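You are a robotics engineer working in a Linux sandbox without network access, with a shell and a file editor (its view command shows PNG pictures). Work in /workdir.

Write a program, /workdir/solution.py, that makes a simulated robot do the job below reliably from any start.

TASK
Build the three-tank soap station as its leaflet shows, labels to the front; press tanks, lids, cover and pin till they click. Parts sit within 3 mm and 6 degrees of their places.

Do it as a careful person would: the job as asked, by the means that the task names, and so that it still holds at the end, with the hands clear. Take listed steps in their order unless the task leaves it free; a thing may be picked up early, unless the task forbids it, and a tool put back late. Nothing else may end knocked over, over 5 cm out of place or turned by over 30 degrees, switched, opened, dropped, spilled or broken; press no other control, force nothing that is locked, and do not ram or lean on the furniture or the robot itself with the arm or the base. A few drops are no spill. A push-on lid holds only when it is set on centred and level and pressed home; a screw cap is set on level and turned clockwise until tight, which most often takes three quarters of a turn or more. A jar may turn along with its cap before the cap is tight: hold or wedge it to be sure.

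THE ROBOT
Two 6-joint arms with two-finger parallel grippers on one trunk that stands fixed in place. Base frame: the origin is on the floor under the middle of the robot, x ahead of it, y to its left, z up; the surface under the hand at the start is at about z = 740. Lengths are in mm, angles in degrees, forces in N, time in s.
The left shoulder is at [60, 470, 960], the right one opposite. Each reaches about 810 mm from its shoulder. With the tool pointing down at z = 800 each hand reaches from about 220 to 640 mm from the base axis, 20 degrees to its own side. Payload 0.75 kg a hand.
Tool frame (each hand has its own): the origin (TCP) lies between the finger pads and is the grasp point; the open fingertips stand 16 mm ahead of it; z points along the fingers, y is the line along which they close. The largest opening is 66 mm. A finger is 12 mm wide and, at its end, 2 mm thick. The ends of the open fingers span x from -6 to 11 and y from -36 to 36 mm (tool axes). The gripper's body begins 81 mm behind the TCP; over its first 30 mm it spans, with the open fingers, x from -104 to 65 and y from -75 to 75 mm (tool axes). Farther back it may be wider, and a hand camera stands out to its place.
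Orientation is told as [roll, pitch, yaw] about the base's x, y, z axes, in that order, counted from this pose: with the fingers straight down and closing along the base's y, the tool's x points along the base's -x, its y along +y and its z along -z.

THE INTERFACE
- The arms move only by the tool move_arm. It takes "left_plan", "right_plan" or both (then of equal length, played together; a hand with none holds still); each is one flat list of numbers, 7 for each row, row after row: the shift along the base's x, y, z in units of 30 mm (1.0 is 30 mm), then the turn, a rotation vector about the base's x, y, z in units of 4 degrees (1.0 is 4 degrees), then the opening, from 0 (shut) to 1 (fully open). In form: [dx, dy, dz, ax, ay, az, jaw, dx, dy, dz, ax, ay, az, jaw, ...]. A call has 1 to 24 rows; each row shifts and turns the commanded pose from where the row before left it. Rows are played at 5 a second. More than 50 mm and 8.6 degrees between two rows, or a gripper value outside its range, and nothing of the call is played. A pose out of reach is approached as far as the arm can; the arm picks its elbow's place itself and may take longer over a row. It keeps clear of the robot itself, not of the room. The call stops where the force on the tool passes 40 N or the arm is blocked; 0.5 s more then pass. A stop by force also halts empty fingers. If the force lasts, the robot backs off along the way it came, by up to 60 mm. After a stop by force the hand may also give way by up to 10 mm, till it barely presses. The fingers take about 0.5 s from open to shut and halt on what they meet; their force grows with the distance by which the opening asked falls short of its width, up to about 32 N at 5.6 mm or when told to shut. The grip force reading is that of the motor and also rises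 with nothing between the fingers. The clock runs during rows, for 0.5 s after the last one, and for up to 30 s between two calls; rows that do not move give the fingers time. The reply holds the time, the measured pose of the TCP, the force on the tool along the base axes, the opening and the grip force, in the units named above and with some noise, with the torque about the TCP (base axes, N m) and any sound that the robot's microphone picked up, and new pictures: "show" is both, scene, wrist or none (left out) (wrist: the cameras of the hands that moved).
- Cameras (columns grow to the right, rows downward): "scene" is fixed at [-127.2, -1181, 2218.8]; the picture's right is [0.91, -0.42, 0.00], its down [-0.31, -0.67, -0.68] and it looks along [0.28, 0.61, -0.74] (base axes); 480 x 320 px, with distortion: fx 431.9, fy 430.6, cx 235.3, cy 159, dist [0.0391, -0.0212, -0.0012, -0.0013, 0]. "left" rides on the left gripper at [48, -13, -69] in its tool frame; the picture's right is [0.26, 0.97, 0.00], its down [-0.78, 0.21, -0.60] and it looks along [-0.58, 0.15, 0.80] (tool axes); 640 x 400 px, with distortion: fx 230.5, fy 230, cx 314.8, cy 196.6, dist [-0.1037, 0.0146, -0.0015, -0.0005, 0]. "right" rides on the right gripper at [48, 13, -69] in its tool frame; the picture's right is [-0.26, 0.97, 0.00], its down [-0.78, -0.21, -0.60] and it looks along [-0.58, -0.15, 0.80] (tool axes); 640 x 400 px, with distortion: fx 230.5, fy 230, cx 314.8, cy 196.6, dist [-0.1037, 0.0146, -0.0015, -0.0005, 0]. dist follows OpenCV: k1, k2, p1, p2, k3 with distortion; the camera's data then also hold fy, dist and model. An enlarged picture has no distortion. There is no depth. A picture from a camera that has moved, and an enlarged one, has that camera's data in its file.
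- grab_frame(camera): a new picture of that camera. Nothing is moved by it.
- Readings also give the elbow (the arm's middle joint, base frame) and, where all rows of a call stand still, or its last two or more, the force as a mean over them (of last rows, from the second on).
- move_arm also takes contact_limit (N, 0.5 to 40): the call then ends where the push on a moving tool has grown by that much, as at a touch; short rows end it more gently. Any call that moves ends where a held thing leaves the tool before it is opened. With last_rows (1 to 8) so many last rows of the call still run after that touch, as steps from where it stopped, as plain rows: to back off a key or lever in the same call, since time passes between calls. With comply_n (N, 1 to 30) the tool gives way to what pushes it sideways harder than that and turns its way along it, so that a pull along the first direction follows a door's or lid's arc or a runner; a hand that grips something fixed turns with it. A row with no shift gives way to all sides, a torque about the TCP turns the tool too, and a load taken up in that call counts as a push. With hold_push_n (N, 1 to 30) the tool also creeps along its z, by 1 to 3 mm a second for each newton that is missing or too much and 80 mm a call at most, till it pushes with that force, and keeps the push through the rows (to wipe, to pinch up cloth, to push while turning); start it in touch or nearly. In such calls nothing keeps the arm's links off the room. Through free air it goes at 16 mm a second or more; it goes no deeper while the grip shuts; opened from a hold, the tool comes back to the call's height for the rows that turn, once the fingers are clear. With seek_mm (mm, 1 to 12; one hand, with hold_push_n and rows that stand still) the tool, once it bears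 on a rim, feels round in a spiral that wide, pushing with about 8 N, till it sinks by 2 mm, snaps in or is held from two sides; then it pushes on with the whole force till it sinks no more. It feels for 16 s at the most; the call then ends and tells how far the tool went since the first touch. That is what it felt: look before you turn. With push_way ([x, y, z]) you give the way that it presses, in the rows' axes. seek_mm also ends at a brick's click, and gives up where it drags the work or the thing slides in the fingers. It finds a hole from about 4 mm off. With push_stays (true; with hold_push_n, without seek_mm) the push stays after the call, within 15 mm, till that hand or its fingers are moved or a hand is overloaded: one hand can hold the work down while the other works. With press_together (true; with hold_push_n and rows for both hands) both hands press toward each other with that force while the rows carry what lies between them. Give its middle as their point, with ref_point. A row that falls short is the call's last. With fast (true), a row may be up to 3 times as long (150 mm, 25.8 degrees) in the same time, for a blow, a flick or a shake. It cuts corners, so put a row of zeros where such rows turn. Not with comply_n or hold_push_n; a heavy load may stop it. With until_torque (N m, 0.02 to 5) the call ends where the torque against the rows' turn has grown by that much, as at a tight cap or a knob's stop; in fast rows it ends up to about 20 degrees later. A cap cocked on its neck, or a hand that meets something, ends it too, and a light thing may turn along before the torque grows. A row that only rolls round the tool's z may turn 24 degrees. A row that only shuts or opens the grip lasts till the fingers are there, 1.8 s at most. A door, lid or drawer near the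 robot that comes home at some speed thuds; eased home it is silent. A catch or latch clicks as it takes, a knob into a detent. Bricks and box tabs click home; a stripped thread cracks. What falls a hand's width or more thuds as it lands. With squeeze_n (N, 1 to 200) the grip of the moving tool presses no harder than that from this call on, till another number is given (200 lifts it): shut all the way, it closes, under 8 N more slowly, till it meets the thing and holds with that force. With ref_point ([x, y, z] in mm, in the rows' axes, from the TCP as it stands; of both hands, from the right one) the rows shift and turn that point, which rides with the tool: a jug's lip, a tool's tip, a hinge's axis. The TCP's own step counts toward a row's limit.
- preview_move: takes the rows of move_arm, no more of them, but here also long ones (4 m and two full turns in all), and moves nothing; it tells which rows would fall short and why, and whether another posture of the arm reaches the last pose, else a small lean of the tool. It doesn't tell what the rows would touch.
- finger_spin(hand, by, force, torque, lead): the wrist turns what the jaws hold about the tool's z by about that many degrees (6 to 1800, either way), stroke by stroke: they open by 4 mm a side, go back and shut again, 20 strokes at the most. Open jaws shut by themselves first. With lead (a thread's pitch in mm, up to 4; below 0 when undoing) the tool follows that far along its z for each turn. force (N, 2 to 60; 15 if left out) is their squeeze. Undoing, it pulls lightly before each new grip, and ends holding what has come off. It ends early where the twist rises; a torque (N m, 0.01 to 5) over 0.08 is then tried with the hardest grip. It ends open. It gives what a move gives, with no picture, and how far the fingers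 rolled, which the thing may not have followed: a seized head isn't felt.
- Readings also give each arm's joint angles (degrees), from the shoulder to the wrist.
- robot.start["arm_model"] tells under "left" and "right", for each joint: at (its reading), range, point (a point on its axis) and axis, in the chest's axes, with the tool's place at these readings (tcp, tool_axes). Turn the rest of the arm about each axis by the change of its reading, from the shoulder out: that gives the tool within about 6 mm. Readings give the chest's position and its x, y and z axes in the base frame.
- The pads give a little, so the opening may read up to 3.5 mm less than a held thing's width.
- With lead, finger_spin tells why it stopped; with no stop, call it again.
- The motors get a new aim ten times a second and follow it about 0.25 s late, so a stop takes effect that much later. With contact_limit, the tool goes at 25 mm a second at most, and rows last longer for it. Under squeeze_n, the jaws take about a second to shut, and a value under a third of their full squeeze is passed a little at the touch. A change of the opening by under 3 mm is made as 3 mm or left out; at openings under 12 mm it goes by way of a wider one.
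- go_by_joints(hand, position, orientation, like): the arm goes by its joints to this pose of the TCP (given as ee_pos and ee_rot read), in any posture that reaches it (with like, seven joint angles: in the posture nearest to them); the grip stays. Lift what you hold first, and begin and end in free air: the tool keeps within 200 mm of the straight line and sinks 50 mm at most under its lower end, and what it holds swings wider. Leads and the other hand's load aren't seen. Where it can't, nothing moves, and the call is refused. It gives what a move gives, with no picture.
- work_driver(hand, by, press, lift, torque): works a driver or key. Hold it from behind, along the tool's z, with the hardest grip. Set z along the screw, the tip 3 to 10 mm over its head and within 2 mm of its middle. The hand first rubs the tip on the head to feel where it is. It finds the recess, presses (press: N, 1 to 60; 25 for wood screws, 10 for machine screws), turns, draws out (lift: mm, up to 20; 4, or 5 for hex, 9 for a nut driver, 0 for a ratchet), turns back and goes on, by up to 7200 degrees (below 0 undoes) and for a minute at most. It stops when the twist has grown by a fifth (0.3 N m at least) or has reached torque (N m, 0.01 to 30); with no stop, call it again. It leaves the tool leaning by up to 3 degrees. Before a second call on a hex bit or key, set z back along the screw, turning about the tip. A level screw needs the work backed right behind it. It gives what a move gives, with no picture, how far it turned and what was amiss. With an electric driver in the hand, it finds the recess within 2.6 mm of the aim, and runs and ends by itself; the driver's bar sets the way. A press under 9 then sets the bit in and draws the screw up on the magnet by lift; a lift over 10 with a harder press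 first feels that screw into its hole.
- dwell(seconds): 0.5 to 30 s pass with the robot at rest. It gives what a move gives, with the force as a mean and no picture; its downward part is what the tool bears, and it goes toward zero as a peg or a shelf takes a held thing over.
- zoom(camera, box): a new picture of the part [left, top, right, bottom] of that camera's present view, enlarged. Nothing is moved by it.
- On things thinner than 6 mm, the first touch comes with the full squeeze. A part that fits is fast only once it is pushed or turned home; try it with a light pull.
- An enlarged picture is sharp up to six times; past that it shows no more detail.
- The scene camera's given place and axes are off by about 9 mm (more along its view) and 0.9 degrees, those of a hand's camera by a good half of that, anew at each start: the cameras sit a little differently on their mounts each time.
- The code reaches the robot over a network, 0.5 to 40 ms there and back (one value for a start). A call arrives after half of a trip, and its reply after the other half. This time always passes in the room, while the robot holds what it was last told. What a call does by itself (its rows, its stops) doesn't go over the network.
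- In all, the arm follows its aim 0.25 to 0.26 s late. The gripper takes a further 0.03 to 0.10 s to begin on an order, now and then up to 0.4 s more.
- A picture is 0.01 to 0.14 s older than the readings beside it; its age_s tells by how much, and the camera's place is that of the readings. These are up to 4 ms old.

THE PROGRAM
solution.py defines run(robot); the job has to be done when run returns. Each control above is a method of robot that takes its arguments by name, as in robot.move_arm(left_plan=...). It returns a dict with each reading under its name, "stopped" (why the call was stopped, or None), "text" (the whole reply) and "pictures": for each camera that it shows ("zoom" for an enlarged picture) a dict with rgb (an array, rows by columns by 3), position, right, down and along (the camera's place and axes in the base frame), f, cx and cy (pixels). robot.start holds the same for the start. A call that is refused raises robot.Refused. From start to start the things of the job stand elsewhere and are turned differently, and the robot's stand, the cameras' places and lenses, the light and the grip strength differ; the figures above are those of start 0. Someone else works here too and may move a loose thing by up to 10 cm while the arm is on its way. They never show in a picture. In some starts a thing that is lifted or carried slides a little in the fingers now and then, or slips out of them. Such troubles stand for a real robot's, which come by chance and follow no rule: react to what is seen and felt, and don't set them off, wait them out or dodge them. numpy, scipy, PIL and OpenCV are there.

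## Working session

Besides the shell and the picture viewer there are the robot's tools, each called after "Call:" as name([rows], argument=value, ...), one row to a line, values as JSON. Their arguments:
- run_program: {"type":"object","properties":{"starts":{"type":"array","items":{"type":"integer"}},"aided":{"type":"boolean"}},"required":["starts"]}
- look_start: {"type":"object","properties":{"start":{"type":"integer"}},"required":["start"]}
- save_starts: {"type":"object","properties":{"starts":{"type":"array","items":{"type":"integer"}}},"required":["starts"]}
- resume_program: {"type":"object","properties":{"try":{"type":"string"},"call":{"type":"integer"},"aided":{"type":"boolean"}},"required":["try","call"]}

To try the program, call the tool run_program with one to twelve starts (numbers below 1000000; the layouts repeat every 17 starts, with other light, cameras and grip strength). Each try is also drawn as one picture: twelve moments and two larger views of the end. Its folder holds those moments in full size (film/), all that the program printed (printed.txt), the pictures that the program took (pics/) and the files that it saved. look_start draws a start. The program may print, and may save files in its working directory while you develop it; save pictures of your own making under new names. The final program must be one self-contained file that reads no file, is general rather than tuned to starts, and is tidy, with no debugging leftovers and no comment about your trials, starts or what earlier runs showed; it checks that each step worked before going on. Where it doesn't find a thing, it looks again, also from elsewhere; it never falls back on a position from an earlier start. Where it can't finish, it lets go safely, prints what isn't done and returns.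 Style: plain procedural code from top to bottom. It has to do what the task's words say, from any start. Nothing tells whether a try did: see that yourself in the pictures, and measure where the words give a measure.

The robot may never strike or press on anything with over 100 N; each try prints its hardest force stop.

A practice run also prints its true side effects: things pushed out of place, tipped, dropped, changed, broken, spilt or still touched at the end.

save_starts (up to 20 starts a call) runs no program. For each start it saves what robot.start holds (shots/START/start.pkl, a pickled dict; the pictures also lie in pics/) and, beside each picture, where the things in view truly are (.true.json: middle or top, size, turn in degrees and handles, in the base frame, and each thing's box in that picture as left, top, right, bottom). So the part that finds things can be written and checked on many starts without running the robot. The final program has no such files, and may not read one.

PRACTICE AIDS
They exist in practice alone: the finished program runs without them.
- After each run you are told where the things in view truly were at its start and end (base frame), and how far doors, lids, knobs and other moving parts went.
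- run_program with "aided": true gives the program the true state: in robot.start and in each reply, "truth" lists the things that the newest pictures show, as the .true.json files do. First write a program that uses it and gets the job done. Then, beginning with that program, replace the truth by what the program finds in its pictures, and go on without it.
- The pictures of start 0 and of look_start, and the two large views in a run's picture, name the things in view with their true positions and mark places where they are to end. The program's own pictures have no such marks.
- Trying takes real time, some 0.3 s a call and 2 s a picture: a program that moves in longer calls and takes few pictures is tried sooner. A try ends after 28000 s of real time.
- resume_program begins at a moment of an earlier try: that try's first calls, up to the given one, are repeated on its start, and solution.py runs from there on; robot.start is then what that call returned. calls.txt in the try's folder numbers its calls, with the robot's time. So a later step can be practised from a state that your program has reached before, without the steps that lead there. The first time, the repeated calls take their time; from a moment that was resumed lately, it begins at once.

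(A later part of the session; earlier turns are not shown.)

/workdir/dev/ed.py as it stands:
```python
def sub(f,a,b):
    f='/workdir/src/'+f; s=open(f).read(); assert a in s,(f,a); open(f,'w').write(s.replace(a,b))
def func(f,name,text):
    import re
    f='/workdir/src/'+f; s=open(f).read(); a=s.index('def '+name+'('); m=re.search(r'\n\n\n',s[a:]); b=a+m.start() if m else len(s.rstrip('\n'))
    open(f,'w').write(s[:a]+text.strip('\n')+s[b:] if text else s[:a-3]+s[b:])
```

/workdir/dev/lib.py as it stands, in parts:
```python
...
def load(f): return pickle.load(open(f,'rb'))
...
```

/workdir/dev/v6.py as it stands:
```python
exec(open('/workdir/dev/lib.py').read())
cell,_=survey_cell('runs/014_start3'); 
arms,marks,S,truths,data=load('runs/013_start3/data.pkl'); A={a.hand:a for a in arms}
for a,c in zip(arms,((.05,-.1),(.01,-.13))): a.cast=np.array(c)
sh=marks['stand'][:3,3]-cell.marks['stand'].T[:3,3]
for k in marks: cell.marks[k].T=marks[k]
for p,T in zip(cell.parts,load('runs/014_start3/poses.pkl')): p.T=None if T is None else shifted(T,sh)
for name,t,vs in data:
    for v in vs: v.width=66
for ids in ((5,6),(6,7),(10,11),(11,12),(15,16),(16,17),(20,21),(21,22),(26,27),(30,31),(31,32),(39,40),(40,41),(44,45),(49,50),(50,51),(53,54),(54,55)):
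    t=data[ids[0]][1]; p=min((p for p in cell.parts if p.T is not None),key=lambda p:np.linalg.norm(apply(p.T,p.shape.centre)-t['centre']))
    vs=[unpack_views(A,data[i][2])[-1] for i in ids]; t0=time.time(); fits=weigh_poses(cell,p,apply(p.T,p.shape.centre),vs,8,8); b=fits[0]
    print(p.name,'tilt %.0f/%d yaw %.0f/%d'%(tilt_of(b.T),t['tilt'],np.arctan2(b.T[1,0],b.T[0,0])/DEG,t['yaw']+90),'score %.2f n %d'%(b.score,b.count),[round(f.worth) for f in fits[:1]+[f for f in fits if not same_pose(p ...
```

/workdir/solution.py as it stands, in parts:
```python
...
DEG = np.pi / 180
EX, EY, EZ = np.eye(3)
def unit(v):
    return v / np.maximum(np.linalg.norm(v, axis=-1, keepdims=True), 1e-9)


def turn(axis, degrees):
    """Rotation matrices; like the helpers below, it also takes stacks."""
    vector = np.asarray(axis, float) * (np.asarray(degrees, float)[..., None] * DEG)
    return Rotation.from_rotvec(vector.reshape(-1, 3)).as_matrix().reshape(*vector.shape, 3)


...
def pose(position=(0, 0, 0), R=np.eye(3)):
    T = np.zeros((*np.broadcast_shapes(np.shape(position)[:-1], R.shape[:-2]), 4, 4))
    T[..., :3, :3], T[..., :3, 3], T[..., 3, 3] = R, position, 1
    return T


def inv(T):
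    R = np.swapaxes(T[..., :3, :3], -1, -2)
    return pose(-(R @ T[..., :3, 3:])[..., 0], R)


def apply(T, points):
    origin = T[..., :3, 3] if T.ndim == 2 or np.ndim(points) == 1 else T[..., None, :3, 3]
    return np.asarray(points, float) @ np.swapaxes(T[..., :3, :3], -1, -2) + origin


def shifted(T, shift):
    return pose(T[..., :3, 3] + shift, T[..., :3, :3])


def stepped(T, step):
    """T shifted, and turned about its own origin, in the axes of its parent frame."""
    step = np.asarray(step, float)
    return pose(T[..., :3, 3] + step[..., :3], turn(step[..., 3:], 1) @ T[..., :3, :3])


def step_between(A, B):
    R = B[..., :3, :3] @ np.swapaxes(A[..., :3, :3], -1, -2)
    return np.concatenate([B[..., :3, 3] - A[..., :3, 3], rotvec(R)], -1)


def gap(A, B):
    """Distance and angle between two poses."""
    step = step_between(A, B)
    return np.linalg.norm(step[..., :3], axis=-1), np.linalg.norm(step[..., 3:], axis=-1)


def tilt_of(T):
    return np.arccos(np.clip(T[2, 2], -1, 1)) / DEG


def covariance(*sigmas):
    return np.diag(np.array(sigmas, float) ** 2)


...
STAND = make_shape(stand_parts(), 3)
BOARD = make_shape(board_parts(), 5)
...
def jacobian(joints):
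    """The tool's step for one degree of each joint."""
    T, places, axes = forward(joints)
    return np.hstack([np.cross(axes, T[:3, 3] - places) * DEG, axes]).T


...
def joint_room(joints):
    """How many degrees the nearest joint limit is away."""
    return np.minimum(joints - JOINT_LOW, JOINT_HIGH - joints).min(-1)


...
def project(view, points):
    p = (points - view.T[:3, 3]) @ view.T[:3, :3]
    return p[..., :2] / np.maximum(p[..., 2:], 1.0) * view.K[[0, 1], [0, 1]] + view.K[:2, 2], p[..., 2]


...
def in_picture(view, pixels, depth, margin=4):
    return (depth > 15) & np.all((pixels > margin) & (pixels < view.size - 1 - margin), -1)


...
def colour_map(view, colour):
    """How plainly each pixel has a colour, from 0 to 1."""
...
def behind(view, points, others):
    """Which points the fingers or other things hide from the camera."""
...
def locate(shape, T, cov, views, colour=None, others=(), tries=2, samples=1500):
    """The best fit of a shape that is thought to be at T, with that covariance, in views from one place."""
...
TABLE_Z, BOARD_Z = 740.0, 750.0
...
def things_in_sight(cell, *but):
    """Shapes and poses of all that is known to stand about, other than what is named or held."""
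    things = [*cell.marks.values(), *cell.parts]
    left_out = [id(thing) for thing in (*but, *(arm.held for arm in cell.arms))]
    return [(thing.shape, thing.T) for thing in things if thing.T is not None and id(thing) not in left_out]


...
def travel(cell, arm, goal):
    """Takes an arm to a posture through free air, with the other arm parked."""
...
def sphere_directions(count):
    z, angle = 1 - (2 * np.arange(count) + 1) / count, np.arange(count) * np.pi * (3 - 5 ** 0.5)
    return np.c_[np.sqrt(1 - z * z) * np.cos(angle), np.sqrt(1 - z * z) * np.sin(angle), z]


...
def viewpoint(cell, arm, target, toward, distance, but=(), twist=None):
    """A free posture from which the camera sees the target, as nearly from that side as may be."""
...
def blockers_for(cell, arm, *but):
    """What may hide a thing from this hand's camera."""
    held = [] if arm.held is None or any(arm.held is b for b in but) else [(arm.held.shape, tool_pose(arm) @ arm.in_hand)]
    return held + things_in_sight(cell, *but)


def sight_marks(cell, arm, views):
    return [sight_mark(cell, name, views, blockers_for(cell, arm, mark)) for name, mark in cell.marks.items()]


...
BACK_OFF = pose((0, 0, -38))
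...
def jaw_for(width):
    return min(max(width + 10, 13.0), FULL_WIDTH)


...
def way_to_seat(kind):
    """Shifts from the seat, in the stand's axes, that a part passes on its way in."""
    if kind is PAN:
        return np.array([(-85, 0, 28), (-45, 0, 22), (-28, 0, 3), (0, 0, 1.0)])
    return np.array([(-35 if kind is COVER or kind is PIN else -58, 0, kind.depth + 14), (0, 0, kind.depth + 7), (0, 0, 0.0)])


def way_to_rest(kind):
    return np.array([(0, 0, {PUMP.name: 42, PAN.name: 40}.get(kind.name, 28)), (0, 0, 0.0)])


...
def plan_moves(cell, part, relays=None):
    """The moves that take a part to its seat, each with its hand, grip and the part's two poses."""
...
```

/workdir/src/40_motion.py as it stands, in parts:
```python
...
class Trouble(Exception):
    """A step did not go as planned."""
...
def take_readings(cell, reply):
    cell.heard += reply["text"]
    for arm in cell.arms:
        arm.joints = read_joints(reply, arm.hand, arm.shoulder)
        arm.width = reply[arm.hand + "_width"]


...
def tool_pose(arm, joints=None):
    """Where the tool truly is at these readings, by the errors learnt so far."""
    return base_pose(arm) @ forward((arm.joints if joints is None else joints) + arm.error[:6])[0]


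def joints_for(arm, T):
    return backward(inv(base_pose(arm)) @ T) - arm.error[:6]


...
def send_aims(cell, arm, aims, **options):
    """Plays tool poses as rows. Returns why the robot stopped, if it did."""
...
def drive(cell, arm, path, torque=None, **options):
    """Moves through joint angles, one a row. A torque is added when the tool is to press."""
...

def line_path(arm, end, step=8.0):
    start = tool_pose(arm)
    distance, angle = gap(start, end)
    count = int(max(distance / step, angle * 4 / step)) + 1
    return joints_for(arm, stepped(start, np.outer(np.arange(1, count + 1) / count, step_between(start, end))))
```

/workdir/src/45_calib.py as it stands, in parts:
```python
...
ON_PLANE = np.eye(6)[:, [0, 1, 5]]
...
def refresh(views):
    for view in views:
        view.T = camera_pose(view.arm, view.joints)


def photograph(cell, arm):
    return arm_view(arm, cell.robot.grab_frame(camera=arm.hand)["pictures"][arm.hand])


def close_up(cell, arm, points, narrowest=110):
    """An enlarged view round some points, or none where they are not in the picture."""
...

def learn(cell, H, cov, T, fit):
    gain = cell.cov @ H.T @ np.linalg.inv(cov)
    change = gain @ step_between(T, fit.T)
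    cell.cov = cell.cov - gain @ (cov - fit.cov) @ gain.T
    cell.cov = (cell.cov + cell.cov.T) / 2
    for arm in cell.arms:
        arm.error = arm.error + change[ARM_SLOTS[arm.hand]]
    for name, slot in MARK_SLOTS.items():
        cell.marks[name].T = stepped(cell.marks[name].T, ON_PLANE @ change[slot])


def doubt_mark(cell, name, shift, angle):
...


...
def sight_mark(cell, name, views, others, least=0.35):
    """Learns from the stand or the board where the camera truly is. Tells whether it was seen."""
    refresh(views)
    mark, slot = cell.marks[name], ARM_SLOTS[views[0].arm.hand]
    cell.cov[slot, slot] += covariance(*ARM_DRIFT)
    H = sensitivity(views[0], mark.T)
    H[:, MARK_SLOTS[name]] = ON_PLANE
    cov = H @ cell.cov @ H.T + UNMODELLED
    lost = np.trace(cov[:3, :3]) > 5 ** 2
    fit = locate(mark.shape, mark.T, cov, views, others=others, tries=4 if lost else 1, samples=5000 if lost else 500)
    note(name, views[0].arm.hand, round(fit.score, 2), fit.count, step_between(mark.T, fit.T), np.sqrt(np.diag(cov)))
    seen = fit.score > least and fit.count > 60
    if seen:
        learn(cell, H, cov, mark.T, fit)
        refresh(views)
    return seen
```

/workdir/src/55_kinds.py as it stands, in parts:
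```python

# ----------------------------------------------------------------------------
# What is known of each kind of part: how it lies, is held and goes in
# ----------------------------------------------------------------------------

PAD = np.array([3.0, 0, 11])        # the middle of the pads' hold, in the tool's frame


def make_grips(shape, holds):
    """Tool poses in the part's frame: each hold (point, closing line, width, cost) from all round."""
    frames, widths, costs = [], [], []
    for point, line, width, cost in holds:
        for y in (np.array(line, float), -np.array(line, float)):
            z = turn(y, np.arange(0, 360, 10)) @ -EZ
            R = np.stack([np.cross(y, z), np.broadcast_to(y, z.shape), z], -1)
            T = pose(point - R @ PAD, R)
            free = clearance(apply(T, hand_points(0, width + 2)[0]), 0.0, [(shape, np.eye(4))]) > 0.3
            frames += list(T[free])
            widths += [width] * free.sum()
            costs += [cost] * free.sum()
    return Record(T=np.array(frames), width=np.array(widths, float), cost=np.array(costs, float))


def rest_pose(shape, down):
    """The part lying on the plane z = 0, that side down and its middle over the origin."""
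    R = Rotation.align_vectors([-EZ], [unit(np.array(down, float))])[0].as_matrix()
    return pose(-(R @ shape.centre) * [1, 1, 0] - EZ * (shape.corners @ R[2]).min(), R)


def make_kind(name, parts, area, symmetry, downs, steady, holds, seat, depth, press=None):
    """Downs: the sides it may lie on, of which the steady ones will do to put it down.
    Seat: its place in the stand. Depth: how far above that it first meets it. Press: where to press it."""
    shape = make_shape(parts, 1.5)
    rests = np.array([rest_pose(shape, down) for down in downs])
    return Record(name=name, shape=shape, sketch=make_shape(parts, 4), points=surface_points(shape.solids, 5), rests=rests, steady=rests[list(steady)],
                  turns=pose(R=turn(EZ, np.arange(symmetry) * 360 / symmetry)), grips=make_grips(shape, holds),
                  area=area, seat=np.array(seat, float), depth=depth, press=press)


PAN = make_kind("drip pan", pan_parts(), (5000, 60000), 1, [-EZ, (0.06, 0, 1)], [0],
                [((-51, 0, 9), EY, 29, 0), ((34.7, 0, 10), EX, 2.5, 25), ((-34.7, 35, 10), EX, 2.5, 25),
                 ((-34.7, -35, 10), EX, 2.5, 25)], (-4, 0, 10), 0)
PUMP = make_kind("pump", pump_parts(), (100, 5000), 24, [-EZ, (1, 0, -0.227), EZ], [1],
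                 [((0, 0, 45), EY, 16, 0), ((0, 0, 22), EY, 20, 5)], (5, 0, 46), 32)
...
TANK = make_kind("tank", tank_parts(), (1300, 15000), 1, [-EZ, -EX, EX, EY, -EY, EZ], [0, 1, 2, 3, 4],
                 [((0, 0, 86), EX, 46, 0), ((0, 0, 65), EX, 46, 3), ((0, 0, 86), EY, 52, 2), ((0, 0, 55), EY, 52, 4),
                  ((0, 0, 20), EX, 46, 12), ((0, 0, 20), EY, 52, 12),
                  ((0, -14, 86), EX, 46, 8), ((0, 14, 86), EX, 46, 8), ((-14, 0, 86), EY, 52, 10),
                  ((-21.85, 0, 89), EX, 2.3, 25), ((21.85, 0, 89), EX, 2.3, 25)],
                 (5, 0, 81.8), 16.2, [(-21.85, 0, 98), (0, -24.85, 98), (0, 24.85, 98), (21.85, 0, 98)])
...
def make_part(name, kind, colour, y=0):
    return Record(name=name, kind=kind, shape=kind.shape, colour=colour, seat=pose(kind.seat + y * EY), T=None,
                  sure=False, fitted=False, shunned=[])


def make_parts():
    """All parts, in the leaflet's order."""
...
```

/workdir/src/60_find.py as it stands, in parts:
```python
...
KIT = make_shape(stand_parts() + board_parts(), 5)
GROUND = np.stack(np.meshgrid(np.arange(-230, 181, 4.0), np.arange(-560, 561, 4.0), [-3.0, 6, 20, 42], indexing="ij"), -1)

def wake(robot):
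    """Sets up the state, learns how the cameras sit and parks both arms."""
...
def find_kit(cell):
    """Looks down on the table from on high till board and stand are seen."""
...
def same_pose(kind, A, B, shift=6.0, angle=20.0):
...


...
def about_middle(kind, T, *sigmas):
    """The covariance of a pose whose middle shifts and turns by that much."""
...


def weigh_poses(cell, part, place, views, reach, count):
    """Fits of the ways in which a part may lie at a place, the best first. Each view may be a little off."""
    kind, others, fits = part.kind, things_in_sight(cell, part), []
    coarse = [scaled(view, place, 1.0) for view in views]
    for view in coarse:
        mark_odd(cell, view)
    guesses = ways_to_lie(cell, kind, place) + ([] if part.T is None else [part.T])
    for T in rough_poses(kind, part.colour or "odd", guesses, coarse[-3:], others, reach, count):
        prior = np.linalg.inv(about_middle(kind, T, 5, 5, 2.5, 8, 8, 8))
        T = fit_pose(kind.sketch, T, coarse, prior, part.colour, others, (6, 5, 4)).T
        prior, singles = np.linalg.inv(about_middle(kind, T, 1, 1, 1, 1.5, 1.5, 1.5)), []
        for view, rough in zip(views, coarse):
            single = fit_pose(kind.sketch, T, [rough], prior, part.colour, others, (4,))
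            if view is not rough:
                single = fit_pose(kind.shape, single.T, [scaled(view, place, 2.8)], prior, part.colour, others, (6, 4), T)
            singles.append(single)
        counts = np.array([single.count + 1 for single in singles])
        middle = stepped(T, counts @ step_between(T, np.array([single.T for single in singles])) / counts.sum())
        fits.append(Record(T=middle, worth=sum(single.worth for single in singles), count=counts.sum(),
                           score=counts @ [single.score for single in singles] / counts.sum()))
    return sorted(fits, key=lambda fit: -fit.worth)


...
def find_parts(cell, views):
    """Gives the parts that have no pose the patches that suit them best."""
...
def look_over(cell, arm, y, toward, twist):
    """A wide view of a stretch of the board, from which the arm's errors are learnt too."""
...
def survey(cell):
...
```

```bash
cd /workdir && cat > /tmp/e.py <<'E'
exec(open('/workdir/dev/ed.py').read())
F='60_find.py'
sub(F,'def weigh_poses(','''def label_worth(part, T, view, others):
    """Above zero where the view shows a label where this pose of a tank has it, below where it shows none."""
    points = apply(T, LABEL)
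    pixels, depth = project(view, points)
    shown = in_picture(view, pixels, depth) & ~behind(view, points, others)
    if part.kind is not TANK or not shown.any() or unit(view.T[:3, 3] - points[0]) @ -T[:3, 0] < 0.2:
        return 0.0
    x, y = np.round(pixels[shown]).astype(int).T
    return 150 * np.sum(0.6 - colour_map(view, part.colour)[y, x]) / len(points)


def weigh_poses(''')
sub(F,'''            singles.append(single)
''','''            single.worth += label_worth(part, single.T, rough, others)
            singles.append(single)
''')
sub(F,"GROUND = ","LABEL = np.array([(-23.5, y, z) for y in range(-17, 18, 2) for z in range(44, 61, 2)])\nGROUND = ")
s=open('/workdir/src/'+F).read()
s+='''

def find_missing(cell):
    """Looks again for what has no pose: first round where it last was, then everywhere."""
    missing = [part for part in cell.parts if part.T is None]
    if missing and all(part.last is not None for part in missing):
        views = []
        for place in (apply(part.last, part.shape.centre) for part in missing):
            arm = nearer_arm(cell, place)
            y = apply(inv(cell.marks["board"].T), place)[1]
            for toward, twist in (((-0.8, 0.1, 1), -60), ((-0.3, 0.8, 1), 0), ((0, 0, 1), 70)):
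                views += look_over(cell, arm, y, np.multiply(toward, (1, arm.side, 1)), twist * arm.side)
        refresh(views)
        find_parts(cell, views)
    for _ in range(2):
        if any(part.T is None for part in cell.parts):
            views = survey(cell)
            for view in views:
                drop_the_vanished(cell, view)
            find_parts(cell, views)


def lose(part):
    part.last, part.T, part.sure, part.fitted = part.T if part.T is not None else part.last, None, False, False


def drop_the_vanished(cell, view):
    """Forgets the poses of loose parts that a view plainly shows not to be there."""
    for part in cell.parts:
        if part.T is not None and not part.fitted and part is not view.arm.held:
            middle = apply(part.T, part.shape.centre)
            points = middle + 0.6 * (apply(part.T, part.kind.points) - middle)
            pixels, depth = project(view, points)
            shown = in_picture(view, pixels, depth, 10) & ~behind(view, points, blockers_for(cell, view.arm, part))
            if shown.mean() > 0.6 and depth.mean() < 420:
                x, y = np.round(pixels[shown]).astype(int).T
                if colour_map(view, part.colour or "grey")[y, x].mean() < 0.12:
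                    note("vanished", part.name)
                    lose(part)


def nearer_arm(cell, place):
    return min(cell.arms, key=lambda arm: np.linalg.norm(place - arm.shoulder))


def grounded(cell, part, T):
    """The pose set down on the board or the table, where it is within a trifle of that."""
    lowest = apply(T, part.shape.corners)[:, 2].min()
    level = BOARD_Z if lowest > (BOARD_Z + TABLE_Z) / 2 else TABLE_Z
    return shifted(T, EZ * (level - lowest) * (-5 < lowest - level < 2.5))


def inspect(cell, part):
    """Looks closely at a part from several sides, till it is plain how it lies."""
    place = apply(part.T, part.shape.centre)
    arm, views, fits = nearer_arm(cell, place), [], []
    level = part.T[:3, np.argsort(np.abs(part.T[2, :3]))[:2]].T * [1, 1, 0]
    sides = unit(np.vstack([level, -level])) @ turn(EZ, 20)
    for side in [*sides[np.argsort(-sides @ (arm.shoulder - place))], 0 * EZ]:
        posture = viewpoint(cell, arm, place, side + EZ, 165 + 0.6 * part.shape.radius, [part])
        if posture is None:
            continue
        travel(cell, arm, posture)
        views += close_up(cell, arm, place + (part.shape.radius + 12) * sphere_directions(30))
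        if len(views) < 2:
            continue
        refresh(views)
        fits = weigh_poses(cell, part, place, views, 10, 8)
        rival = max([fit.worth for fit in fits if not same_pose(part.kind, fit.T, fits[0].T)], default=0)
        note("inspect", part.name, len(views), round(fits[0].score, 2), round(fits[0].worth), round(rival), round(tilt_of(fits[0].T)))
        if fits[0].worth - max(rival, 0) > 30 or (len(views) > 2 and fits[0].worth < 0):
            break
    if not fits or fits[0].worth < 20:
        lose(part)
        raise Trouble(f"the {part.name} is not where it seemed to be")
    part.T, part.sure = grounded(cell, part, fits[0].T), True
'''
open('/workdir/src/'+F,'w').write(s)
sub('55_kinds.py',"sure=False, fitted","last=None, sure=False, fitted")
sub('45_calib.py','''        cell.marks[name].T = stepped(cell.marks[name].T, ON_PLANE @ change[slot])
''','''        move_mark(cell, name, stepped(cell.marks[name].T, ON_PLANE @ change[slot]))
''')
sub('45_calib.py','def learn(cell','''def move_mark(cell, name, T):
    """Corrects a mark's pose; the stand takes the fitted parts along, the board the loose ones."""
    change, cell.marks[name].T = T @ inv(cell.marks[name].T), T
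    for part in cell.parts:
        if part.T is not None and part.fitted == (name == "stand"):
            part.T = change @ part.T


def learn(cell''')
sub('45_calib.py','''    seen = fit.score > least and fit.count > 60
    if seen:
        learn(cell, H, cov, mark.T, fit)
        refresh(views)
    return seen''','''    if fit.score < least or fit.count < 60:
        return None
    from_camera = inv(views[0].T) @ fit.T
    learn(cell, H, cov, mark.T, fit)
    refresh(views)
    return views[0].T @ from_camera''')
sub('45_calib.py',"Tells whether it was seen.","Gives its pose as these views show it.")
sub('40_motion.py','def line_path','''def torque_for(arm, force):
    return jacobian(arm.joints)[:3].T @ force / (1000 * DEG)


def move_tool(cell, arm, end, step=8.0):
    path = line_path(arm, end, step)
    if joint_room(path).min() < -5 or np.abs(np.diff(np.vstack([arm.joints, path]), axis=0)).max() > 25:
        raise Trouble(f"the {arm.hand} arm cannot go straight there")
    drive(cell, arm, path)


def settle(cell, arm, T, within, tries=4):
    """Corrects the tool's pose till it is off by less than so many mm and degrees."""
    for _ in range(tries):
        if max(gap(tool_pose(arm), T)) < within:
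            break
        move_tool(cell, arm, T, 4.0)


def set_jaw(cell, arm, opening):
    arm.opening = opening
    if stopped := send_aims(cell, arm, [arm.aim, arm.aim]):
        raise Trouble(f"the {arm.hand} hand stopped: {stopped}")


def line_path''')
sub('40_motion.py','''    cell.heard += reply["text"]
''','''    cell.heard, cell.reply = cell.heard + reply["text"], reply
''')
open('/workdir/src/80_work.py','w').write('''

# ----------------------------------------------------------------------------
# Taking, putting down and fitting parts
# ----------------------------------------------------------------------------

def around(part, T, margin):
    return apply(T, part.shape.centre + (part.shape.corners - part.shape.centre) * (1 + margin / part.shape.radius))


def held_pose(arm):
    return tool_pose(arm) @ arm.in_hand


def sight_load(cell, arm, views):
    """Measures how the part sits in the hand."""
    part, tool = arm.held, tool_pose(arm, views[0].joints)
    T, others = tool @ arm.in_hand, things_in_sight(cell)
    spread = np.kron(np.eye(2), tool[:3, :3])
    spread[:3, 3:] = np.cross(tool[:3, :3].T, T[:3, 3] - apply(tool, PAD)).T * DEG
    refresh(views)
    for doubt in ((1.5, 0.6, 1.5, 1.5, 3, 1.5), (6, 1.5, 6, 4, 15, 4)):
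        fit = locate(part.shape, T, spread @ covariance(*doubt) @ spread.T, views, part.colour, others, 3)
        note("load", part.name, round(fit.score, 2), fit.count, step_between(arm.in_hand, inv(tool) @ fit.T))
        if fit.worth > 0.06 * fit.count > 2:
            arm.in_hand = inv(tool) @ fit.T
            return
    raise Trouble(f"the {part.name} is not seen in the hand")


def take(cell, part, move):
    arm = move.arm
    part.T, arm.opening = part.T @ move.twist, jaw_for(move.width)
    travel(cell, arm, joints_for(arm, part.T @ move.grip @ BACK_OFF))
    wide = photograph(cell, arm)
    sight_marks(cell, arm, [wide])
    drop_the_vanished(cell, wide)
    if any(other.T is None for other in cell.parts):
        raise Trouble("something has been moved")
    fit = locate(part.shape, part.T, about_middle(part.kind, part.T, 2.5, 2.5, 2, 1.5, 1.5, 2.5),
                 close_up(cell, arm, around(part, part.T, 12)) or [wide], part.colour, things_in_sight(cell, part), 3)
    note("take", part.name, round(fit.score, 2), fit.count, step_between(part.T, fit.T))
    part.sure = False
    if fit.worth < 0.05 * fit.count + 1:
        raise Trouble(f"the {part.name} does not lie as it did")
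    part.T, tool = fit.T, fit.T @ move.grip
    move_tool(cell, arm, tool @ pose((0, 0, -16)))
    settle(cell, arm, tool @ pose((0, 0, -16)), 1.5)
    move_tool(cell, arm, tool, 5.0)
    settle(cell, arm, tool, 0.9)
    note("at grip", step_between(tool, tool_pose(arm)))
    set_jaw(cell, arm, 0.0)
    note("width", arm.width, move.width)
    if not -5.5 < arm.width - move.width < 3:
        raise Trouble(f"the fingers missed the {part.name}")
    slip = step_between(inv(move.grip), inv(tool_pose(arm)) @ part.T)
    arm.held, arm.in_hand, arm.grip_width = part, stepped(inv(move.grip), slip * [1, 0, 1, 0, 0, 0]), move.width
    move_tool(cell, arm, shifted(tool_pose(arm), 6 * EZ), 3.0)
    move_tool(cell, arm, shifted(tool, way_to_rest(part.kind)[0]))
    sight_load(cell, arm, close_up(cell, arm, around(part, held_pose(arm), 10)))


def release(cell, arm):
    """Opens the fingers a little and draws the hand back."""
    part = arm.held
    drive(cell, arm, [arm.joints])
    part.T, arm.held = held_pose(arm), None
    set_jaw(cell, arm, jaw_for(arm.grip_width - 3))
    move_tool(cell, arm, tool_pose(arm) @ pose((0, 0, -10)), 4.0)
    move_tool(cell, arm, tool_pose(arm) @ pose((0, 0, -28)))


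def put_down(cell, arm, T):
    part = arm.held
    travel(cell, arm, joints_for(arm, shifted(T, way_to_rest(part.kind)[0]) @ inv(arm.in_hand)))
    views = [photograph(cell, arm)]
    sight_marks(cell, arm, views)
    sight_load(cell, arm, views)
    tool = T @ inv(arm.in_hand)
    move_tool(cell, arm, shifted(tool, 5 * EZ))
    settle(cell, arm, shifted(tool, 5 * EZ), 1.0)
    move_tool(cell, arm, shifted(tool, -0.8 * EZ), 2.5)
    note("put", step_between(T, held_pose(arm)))
    release(cell, arm)
    part.T, part.sure = T, True


def stand_as_seen(cell, arm, views):
    seen = sight_mark(cell, "stand", views, blockers_for(cell, arm, cell.marks["stand"]), 0.3)
    if seen is None:
        raise Trouble("the stand is not seen where it was")
    return seen


def aim_at_seat(cell, arm, seat):
    """The tool's pose that seats the held part, from pictures that show both it and the stand."""
    part, wide = arm.held, photograph(cell, arm)
    near = np.vstack([around(part, held_pose(arm), 15), around(part, cell.marks["stand"].T @ seat, 15)])
    views = [wide] + close_up(cell, arm, near)
    stand = stand_as_seen(cell, arm, views)
    sight_load(cell, arm, views)
    return stand @ seat @ inv(arm.in_hand)


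def push(cell, arm, tool, way, force):
    """Drives the tool toward a pose with that much force on top. Gives how far it stays short."""
    path = line_path(arm, tool, 4.0)
    drive(cell, arm, np.vstack([path, path[-1:]]), torque_for(arm, way * force))
    miss = step_between(tool_pose(arm), tool)
    note("push", force, miss, cell.reply[arm.hand + "_contact_force"], arm.width, [l for l in cell.reply["text"].split("\\n") if "ound" in l or "lick" in l])
    return miss[:3] @ way


def feel_in(cell, arm, tool, depth):
    """Lowers the part till it has entered its hole, trying round the aim where it sits on the rim."""
    ring = [(r * np.cos(a), r * np.sin(a), 0) for r in (1.0, 2.0) for a in np.array([0, 3, 1, 4, 2, 5]) * np.pi / 3]
    for offset in np.array([(0, 0, 0), (0, 0, 0), *ring]):
        above = shifted(tool, offset + (depth + 2) * EZ)
        move_tool(cell, arm, above, 4.0)
        settle(cell, arm, above, 0.5, 5)
        note("above", step_between(above, tool_pose(arm)))
        if push(cell, arm, shifted(tool, offset + (depth - 6) * EZ), -EZ, 2.0) < 3:
            return shifted(tool, offset)
    raise Trouble(f"the {arm.held.name} does not find its hole")


def press_home(cell, arm, tool):
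    """Presses down harder and harder till a click is heard."""
    cell.heard = ""
    for force in (4, 10, 16, 22, 28, 33):
        push(cell, arm, tool, -EZ, force)
        if "click" in cell.heard or np.linalg.norm(cell.reply[arm.hand + "_contact_force"]) > 32:
            break
    drive(cell, arm, [arm.joints], np.zeros(6))
    return "click" in cell.heard


def insert(cell, arm, seat):
    """Carries the held part to the stand and works it into its seat (a pose in the stand's frame)."""
    part, kind = arm.held, arm.held.kind
    way = [pose(shift) @ seat for shift in way_to_seat(kind)]
    travel(cell, arm, joints_for(arm, cell.marks["stand"].T @ way[0] @ inv(arm.in_hand)))
    move_tool(cell, arm, aim_at_seat(cell, arm, way[1]))
    tool = aim_at_seat(cell, arm, seat)
    if kind is PAN:
        back = cell.marks["stand"].T[:3, 0]
        for shift in (-28 * back + 3 * EZ, -12 * back + 1.5 * EZ):
            move_tool(cell, arm, shifted(tool, shift), 5.0)
            settle(cell, arm, shifted(tool, shift), 0.8)
        push(cell, arm, shifted(tool, 0.3 * EZ), back, 0.0)
    else:
        tool = feel_in(cell, arm, tool, kind.depth)
        if kind.press is None:
            push(cell, arm, tool, -EZ, 2.0)
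        else:
            part.clicked = press_home(cell, arm, tool)
    release(cell, arm)
    part.fitted = True
    doubt_mark(cell, "stand", 1.0, 0.4)


def seat_error(cell, arm, part):
    """How far a part sits from its seat, as a step in the stand's axes."""
    views = [photograph(cell, arm)] + close_up(cell, arm, around(part, part.T, 20))
    stand = stand_as_seen(cell, arm, views)
    T = stand @ inv(cell.marks["stand"].T) @ part.T
    fit = locate(part.shape, T, about_middle(part.kind, T, 1.5, 1.5, 2.5, 2, 2, 2), views, part.colour, things_in_sight(cell, part), 3)
    seats = part.seat @ part.kind.turns
    seen = inv(stand) @ fit.T
    note("seat", part.name, round(fit.score, 2), fit.count, step_between(seats[gap(seats, seen)[1].argmin()], seen))
    part.T = cell.marks["stand"].T @ seen


def fit_part(cell, part):
    while not part.fitted:
        if not part.sure:
            inspect(cell, part)
        moves = plan_moves(cell, part)
        if moves is None:
            raise Trouble(f"no grip takes the {part.name} to its seat")
        move = moves[0]
        note("plan", part.name, [(m.arm.hand, m.width, round(tilt_of(m.end @ m.grip))) for m in moves])
        seat = inv(cell.marks["stand"].T) @ move.end
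        take(cell, part, move)
        if move.final:
            insert(cell, move.arm, seat)
            seat_error(cell, move.arm, part)
        else:
            put_down(cell, move.arm, move.end)
''')
E
python3 /tmp/e.py; cat > dev/dbg.py <<'E'
LOG=open('log.txt','w'); CALLS=[0]
def note(*a): print(CALLS[0],*[np.round(x,2) if isinstance(x,(float,list)) and not (isinstance(x,list) and (not x or isinstance(x[0],(str,tuple)))) else x for x in a],file=LOG,flush=True)
def pack(views): return [Record(jpg=cv2.imencode('.png',v.rgb)[1],K=v.K,hand=v.arm.hand,joints=v.joints,size=v.size,width=v.arm.width) for v in views]
class Counted:
    def __init__(s,r): s.r=r; s.start=r.start; s.Refused=r.Refused
    def __getattr__(s,n):
        def f(**k):
            CALLS[0]+=1; return getattr(s.r,n)(**k)
        return f
def checkpoint(cell,tag):
    st=dict(calls=CALLS[0],arms=[{k:v for k,v in vars(a).items() if k!='held'} for a in cell.arms],marks={k:m.T for k,m in cell.marks.items()},cov=cell.cov,parts=[{k:v for k,v in vars(p).items() if k not in('kind','shape')} for p in cell.parts])
    pickle.dump(st,open('ck_%04d.pkl'%CALLS[0],'wb')); note('CHECKPOINT',tag)
def restore(robot,path):
    st=pickle.load(open(path,'rb')); CALLS[0]=st['calls']
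    cell=Record(robot=robot,arms=[Record(held=None,**a) for a in st['arms']],marks={k:Record(shape=STAND if k=='stand' else BOARD,T=T) for k,T in st['marks'].items()},cov=st['cov'],parts=make_parts(),heard='')
    for p,d in zip(cell.parts,st['parts']): vars(p).update(d)
    return cell
E
cat > dev/t_work.py <<'E'
import traceback
def run(robot):
    robot=Counted(robot)
    if RESUME: cell=restore(robot,RESUME)
    else:
        cell=wake(robot); find_kit(cell); find_missing(cell)
        pumps=[p for p in cell.parts if p.kind is PUMP]
        for p,T in zip(pumps,sorted([p.T for p in pumps],key=lambda T:-T[1,3])): p.T=T
    for part in cell.parts[:LAST]:
        if part.fitted: continue
        checkpoint(cell,part.name)
        try: fit_part(cell,part)
        except Trouble as e: print(part.name,e); note(traceback.format_exc()); break
    checkpoint(cell,'end')
E
cat > dev/build.py <<'E'
import glob,sys
src=''.join(open(f).read() for f in sorted(glob.glob('/workdir/src/*.py')))
if len(sys.argv)>1: src+='\n\nimport pickle\nRESUME=None;LAST=99\nnp.set_printoptions(precision=1,suppress=True,linewidth=170)\n'+'\n'.join(f if '=' in f else open(f).read() for f in sys.argv[1:])
open('/workdir/solution.py','w').write(src); compile(src,'s','exec'); print(len(src.splitlines()),'lines')
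E
python3 dev/v6.py | grep tank; python3 dev/build.py dev/dbg.py dev/t_work.py
```

```text
soap tank tilt 0/0 yaw 0/0 score 0.46 n 1278 [536, 431, 323, 301] 1.1s
soap tank tilt 0/0 yaw 0/0 score 0.47 n 1244 [542, 370, 365, 321] 1.2s
lotion tank tilt 90/90 yaw -8/166 score 0.59 n 947 [373, 363, 231, 219] 1.2s
lotion tank tilt 90/90 yaw -57/166 score 0.65 n 925 [413, 404, 287, 285] 1.2s
1823 lines
```

Call:
run_program(starts=[0,8])

```text
start 0: the program ran to its end; ended at 478 s after 277 calls; force stops 1, the hardest at 46 N; side effects: dispenser board is still touched; picture: runs/015_start0/film.png
truly, at the start (base frame, mm): drip pan middle [532.0, 196.0, 758.0], turned -83.0 degrees; pump unit middle [295.0, 305.0, 778.0], turned -90.0 degrees; green push plate middle [383.0, 103.0, 771.0], turned 71.0 degrees; pump unit middle [343.0, 286.0, 776.0], turned -89.0 degrees; orange push plate middle [383.0, 310.0, 772.0], turned -90.0 degrees; pump unit middle [329.0, 155.0, 776.0], turned -94.0 degrees; blue push plate middle [418.0, 220.0, 768.0], turned 157.0 degrees; soap tank middle [530.0, -469.0, 774.0], turned 152.0 degrees; soap lid middle [425.0, -330.0, 758.0], turned -90.0 degrees; lotion tank middle [540.0, -240.0, 799.0], turned -90.0 degrees; lotion lid middle [408.0, -415.0, 758.0], turned 35.0 degrees; gel tank middle [540.0, -330.0, 799.0], turned -90.0 degrees; gel lid middle [340.0, -178.0, 758.0], turned 74.0 degrees; top cover middle [315.0, -330.0, 772.0], turned -90.0 degrees; lock pin middle [399.0, -226.0, 756.0], turned 41.0 degrees; tank stand middle [445.0, -50.0, 850.0], turned -90.0 degrees
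truly, at the end (base frame, mm): drip pan middle [427.0, -50.0, 768.0], turned -90.0 degrees; pump unit middle [451.0, 10.0, 822.0], turned 100.0 degrees; green push plate middle [413.0, 10.0, 818.0], turned -90.0 degrees; pump unit middle [450.0, -49.0, 822.0], turned -150.0 degrees; orange push plate middle [383.0, 310.0, 772.0], turned -90.0 degrees; blue push plate middle [418.0, 220.0, 768.0], turned 157.0 degrees; soap tank middle [530.0, -469.0, 774.0], turned 152.0 degrees; soap lid middle [425.0, -330.0, 758.0], turned -90.0 degrees; lotion tank middle [540.0, -240.0, 799.0], turned -90.0 degrees; lotion lid middle [408.0, -415.0, 758.0], turned 35.0 degrees; gel tank middle [540.0, -330.0, 799.0], turned -90.0 degrees; gel lid middle [340.0, -178.0, 758.0], turned 74.0 degrees; top cover middle [315.0, -330.0, 772.0], turned -90.0 degrees; lock pin middle [399.0, -226.0, 756.0], turned 41.0 degrees; dispenser board middle [420.0, -50.0, 762.0], turned -90.0 degrees; tank stand middle [445.0, -50.0, 850.0], turned -90.0 degrees
orange push plate the left arm stopped: stopped in row 1 (left hand): the force on the tool passed its limit at 46 N (the readings are from after the stop); the commanded pose is now the measured one

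start 8: the program ran to its end; ended at 428 s after 228 calls; force stops 0; side effects: none; picture: runs/015_start8/film.png
truly, at the start (base frame, mm): drip pan middle [509.0, 290.0, 758.0], turned -90.0 degrees; pump unit middle [295.0, 355.0, 778.0], turned -90.0 degrees; green push plate middle [423.0, 184.0, 760.0], turned 124.0 degrees; pump unit middle [295.0, 280.0, 778.0], turned -90.0 degrees; orange push plate middle [415.0, 368.0, 768.0], turned 129.0 degrees; pump unit middle [419.0, 279.0, 776.0], turned 82.0 degrees; blue push plate middle [445.0, 424.0, 758.0], turned -174.0 degrees; soap tank middle [540.0, -370.0, 799.0], turned -90.0 degrees; soap lid middle [425.0, -280.0, 758.0], turned -90.0 degrees; lotion tank middle [540.0, -190.0, 799.0], turned -90.0 degrees; lotion lid middle [413.0, -388.0, 758.0], turned -64.0 degrees; gel tank middle [540.0, -280.0, 799.0], turned -90.0 degrees; gel lid middle [288.0, -64.0, 758.0], turned 49.0 degrees; top cover middle [315.0, -280.0, 772.0], turned -90.0 degrees; lock pin middle [446.0, -162.0, 756.0], turned -28.0 degrees; tank stand middle [445.0, 0.0, 850.0], turned -90.0 degrees
truly, at the end (base frame, mm): drip pan middle [427.0, 0.0, 768.0], turned -89.0 degrees; pump unit middle [451.0, 59.0, 822.0], turned -127.0 degrees; green push plate middle [329.0, 101.0, 760.0], turned 150.0 degrees; pump unit middle [450.0, 0.0, 822.0], turned 53.0 degrees; orange push plate middle [415.0, 368.0, 768.0], turned 129.0 degrees; pump unit middle [450.0, -60.0, 822.0], turned -30.0 degrees; blue push plate middle [445.0, 424.0, 758.0], turned -174.0 degrees; soap tank middle [540.0, -370.0, 799.0], turned -90.0 degrees; soap lid middle [425.0, -280.0, 758.0], turned -90.0 degrees;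 lotion tank middle [540.0, -190.0, 799.0], turned -90.0 degrees; lotion lid middle [413.0, -388.0, 758.0], turned -64.0 degrees; gel tank middle [540.0, -280.0, 799.0], turned -90.0 degrees; gel lid middle [288.0, -64.0, 758.0], turned 49.0 degrees; top cover middle [315.0, -280.0, 772.0], turned -90.0 degrees; lock pin middle [446.0, -162.0, 756.0], turned -28.0 degrees; dispenser board middle [420.0, 0.0, 762.0], turned -90.0 degrees
green push plate the green push plate does not lie as it did
```

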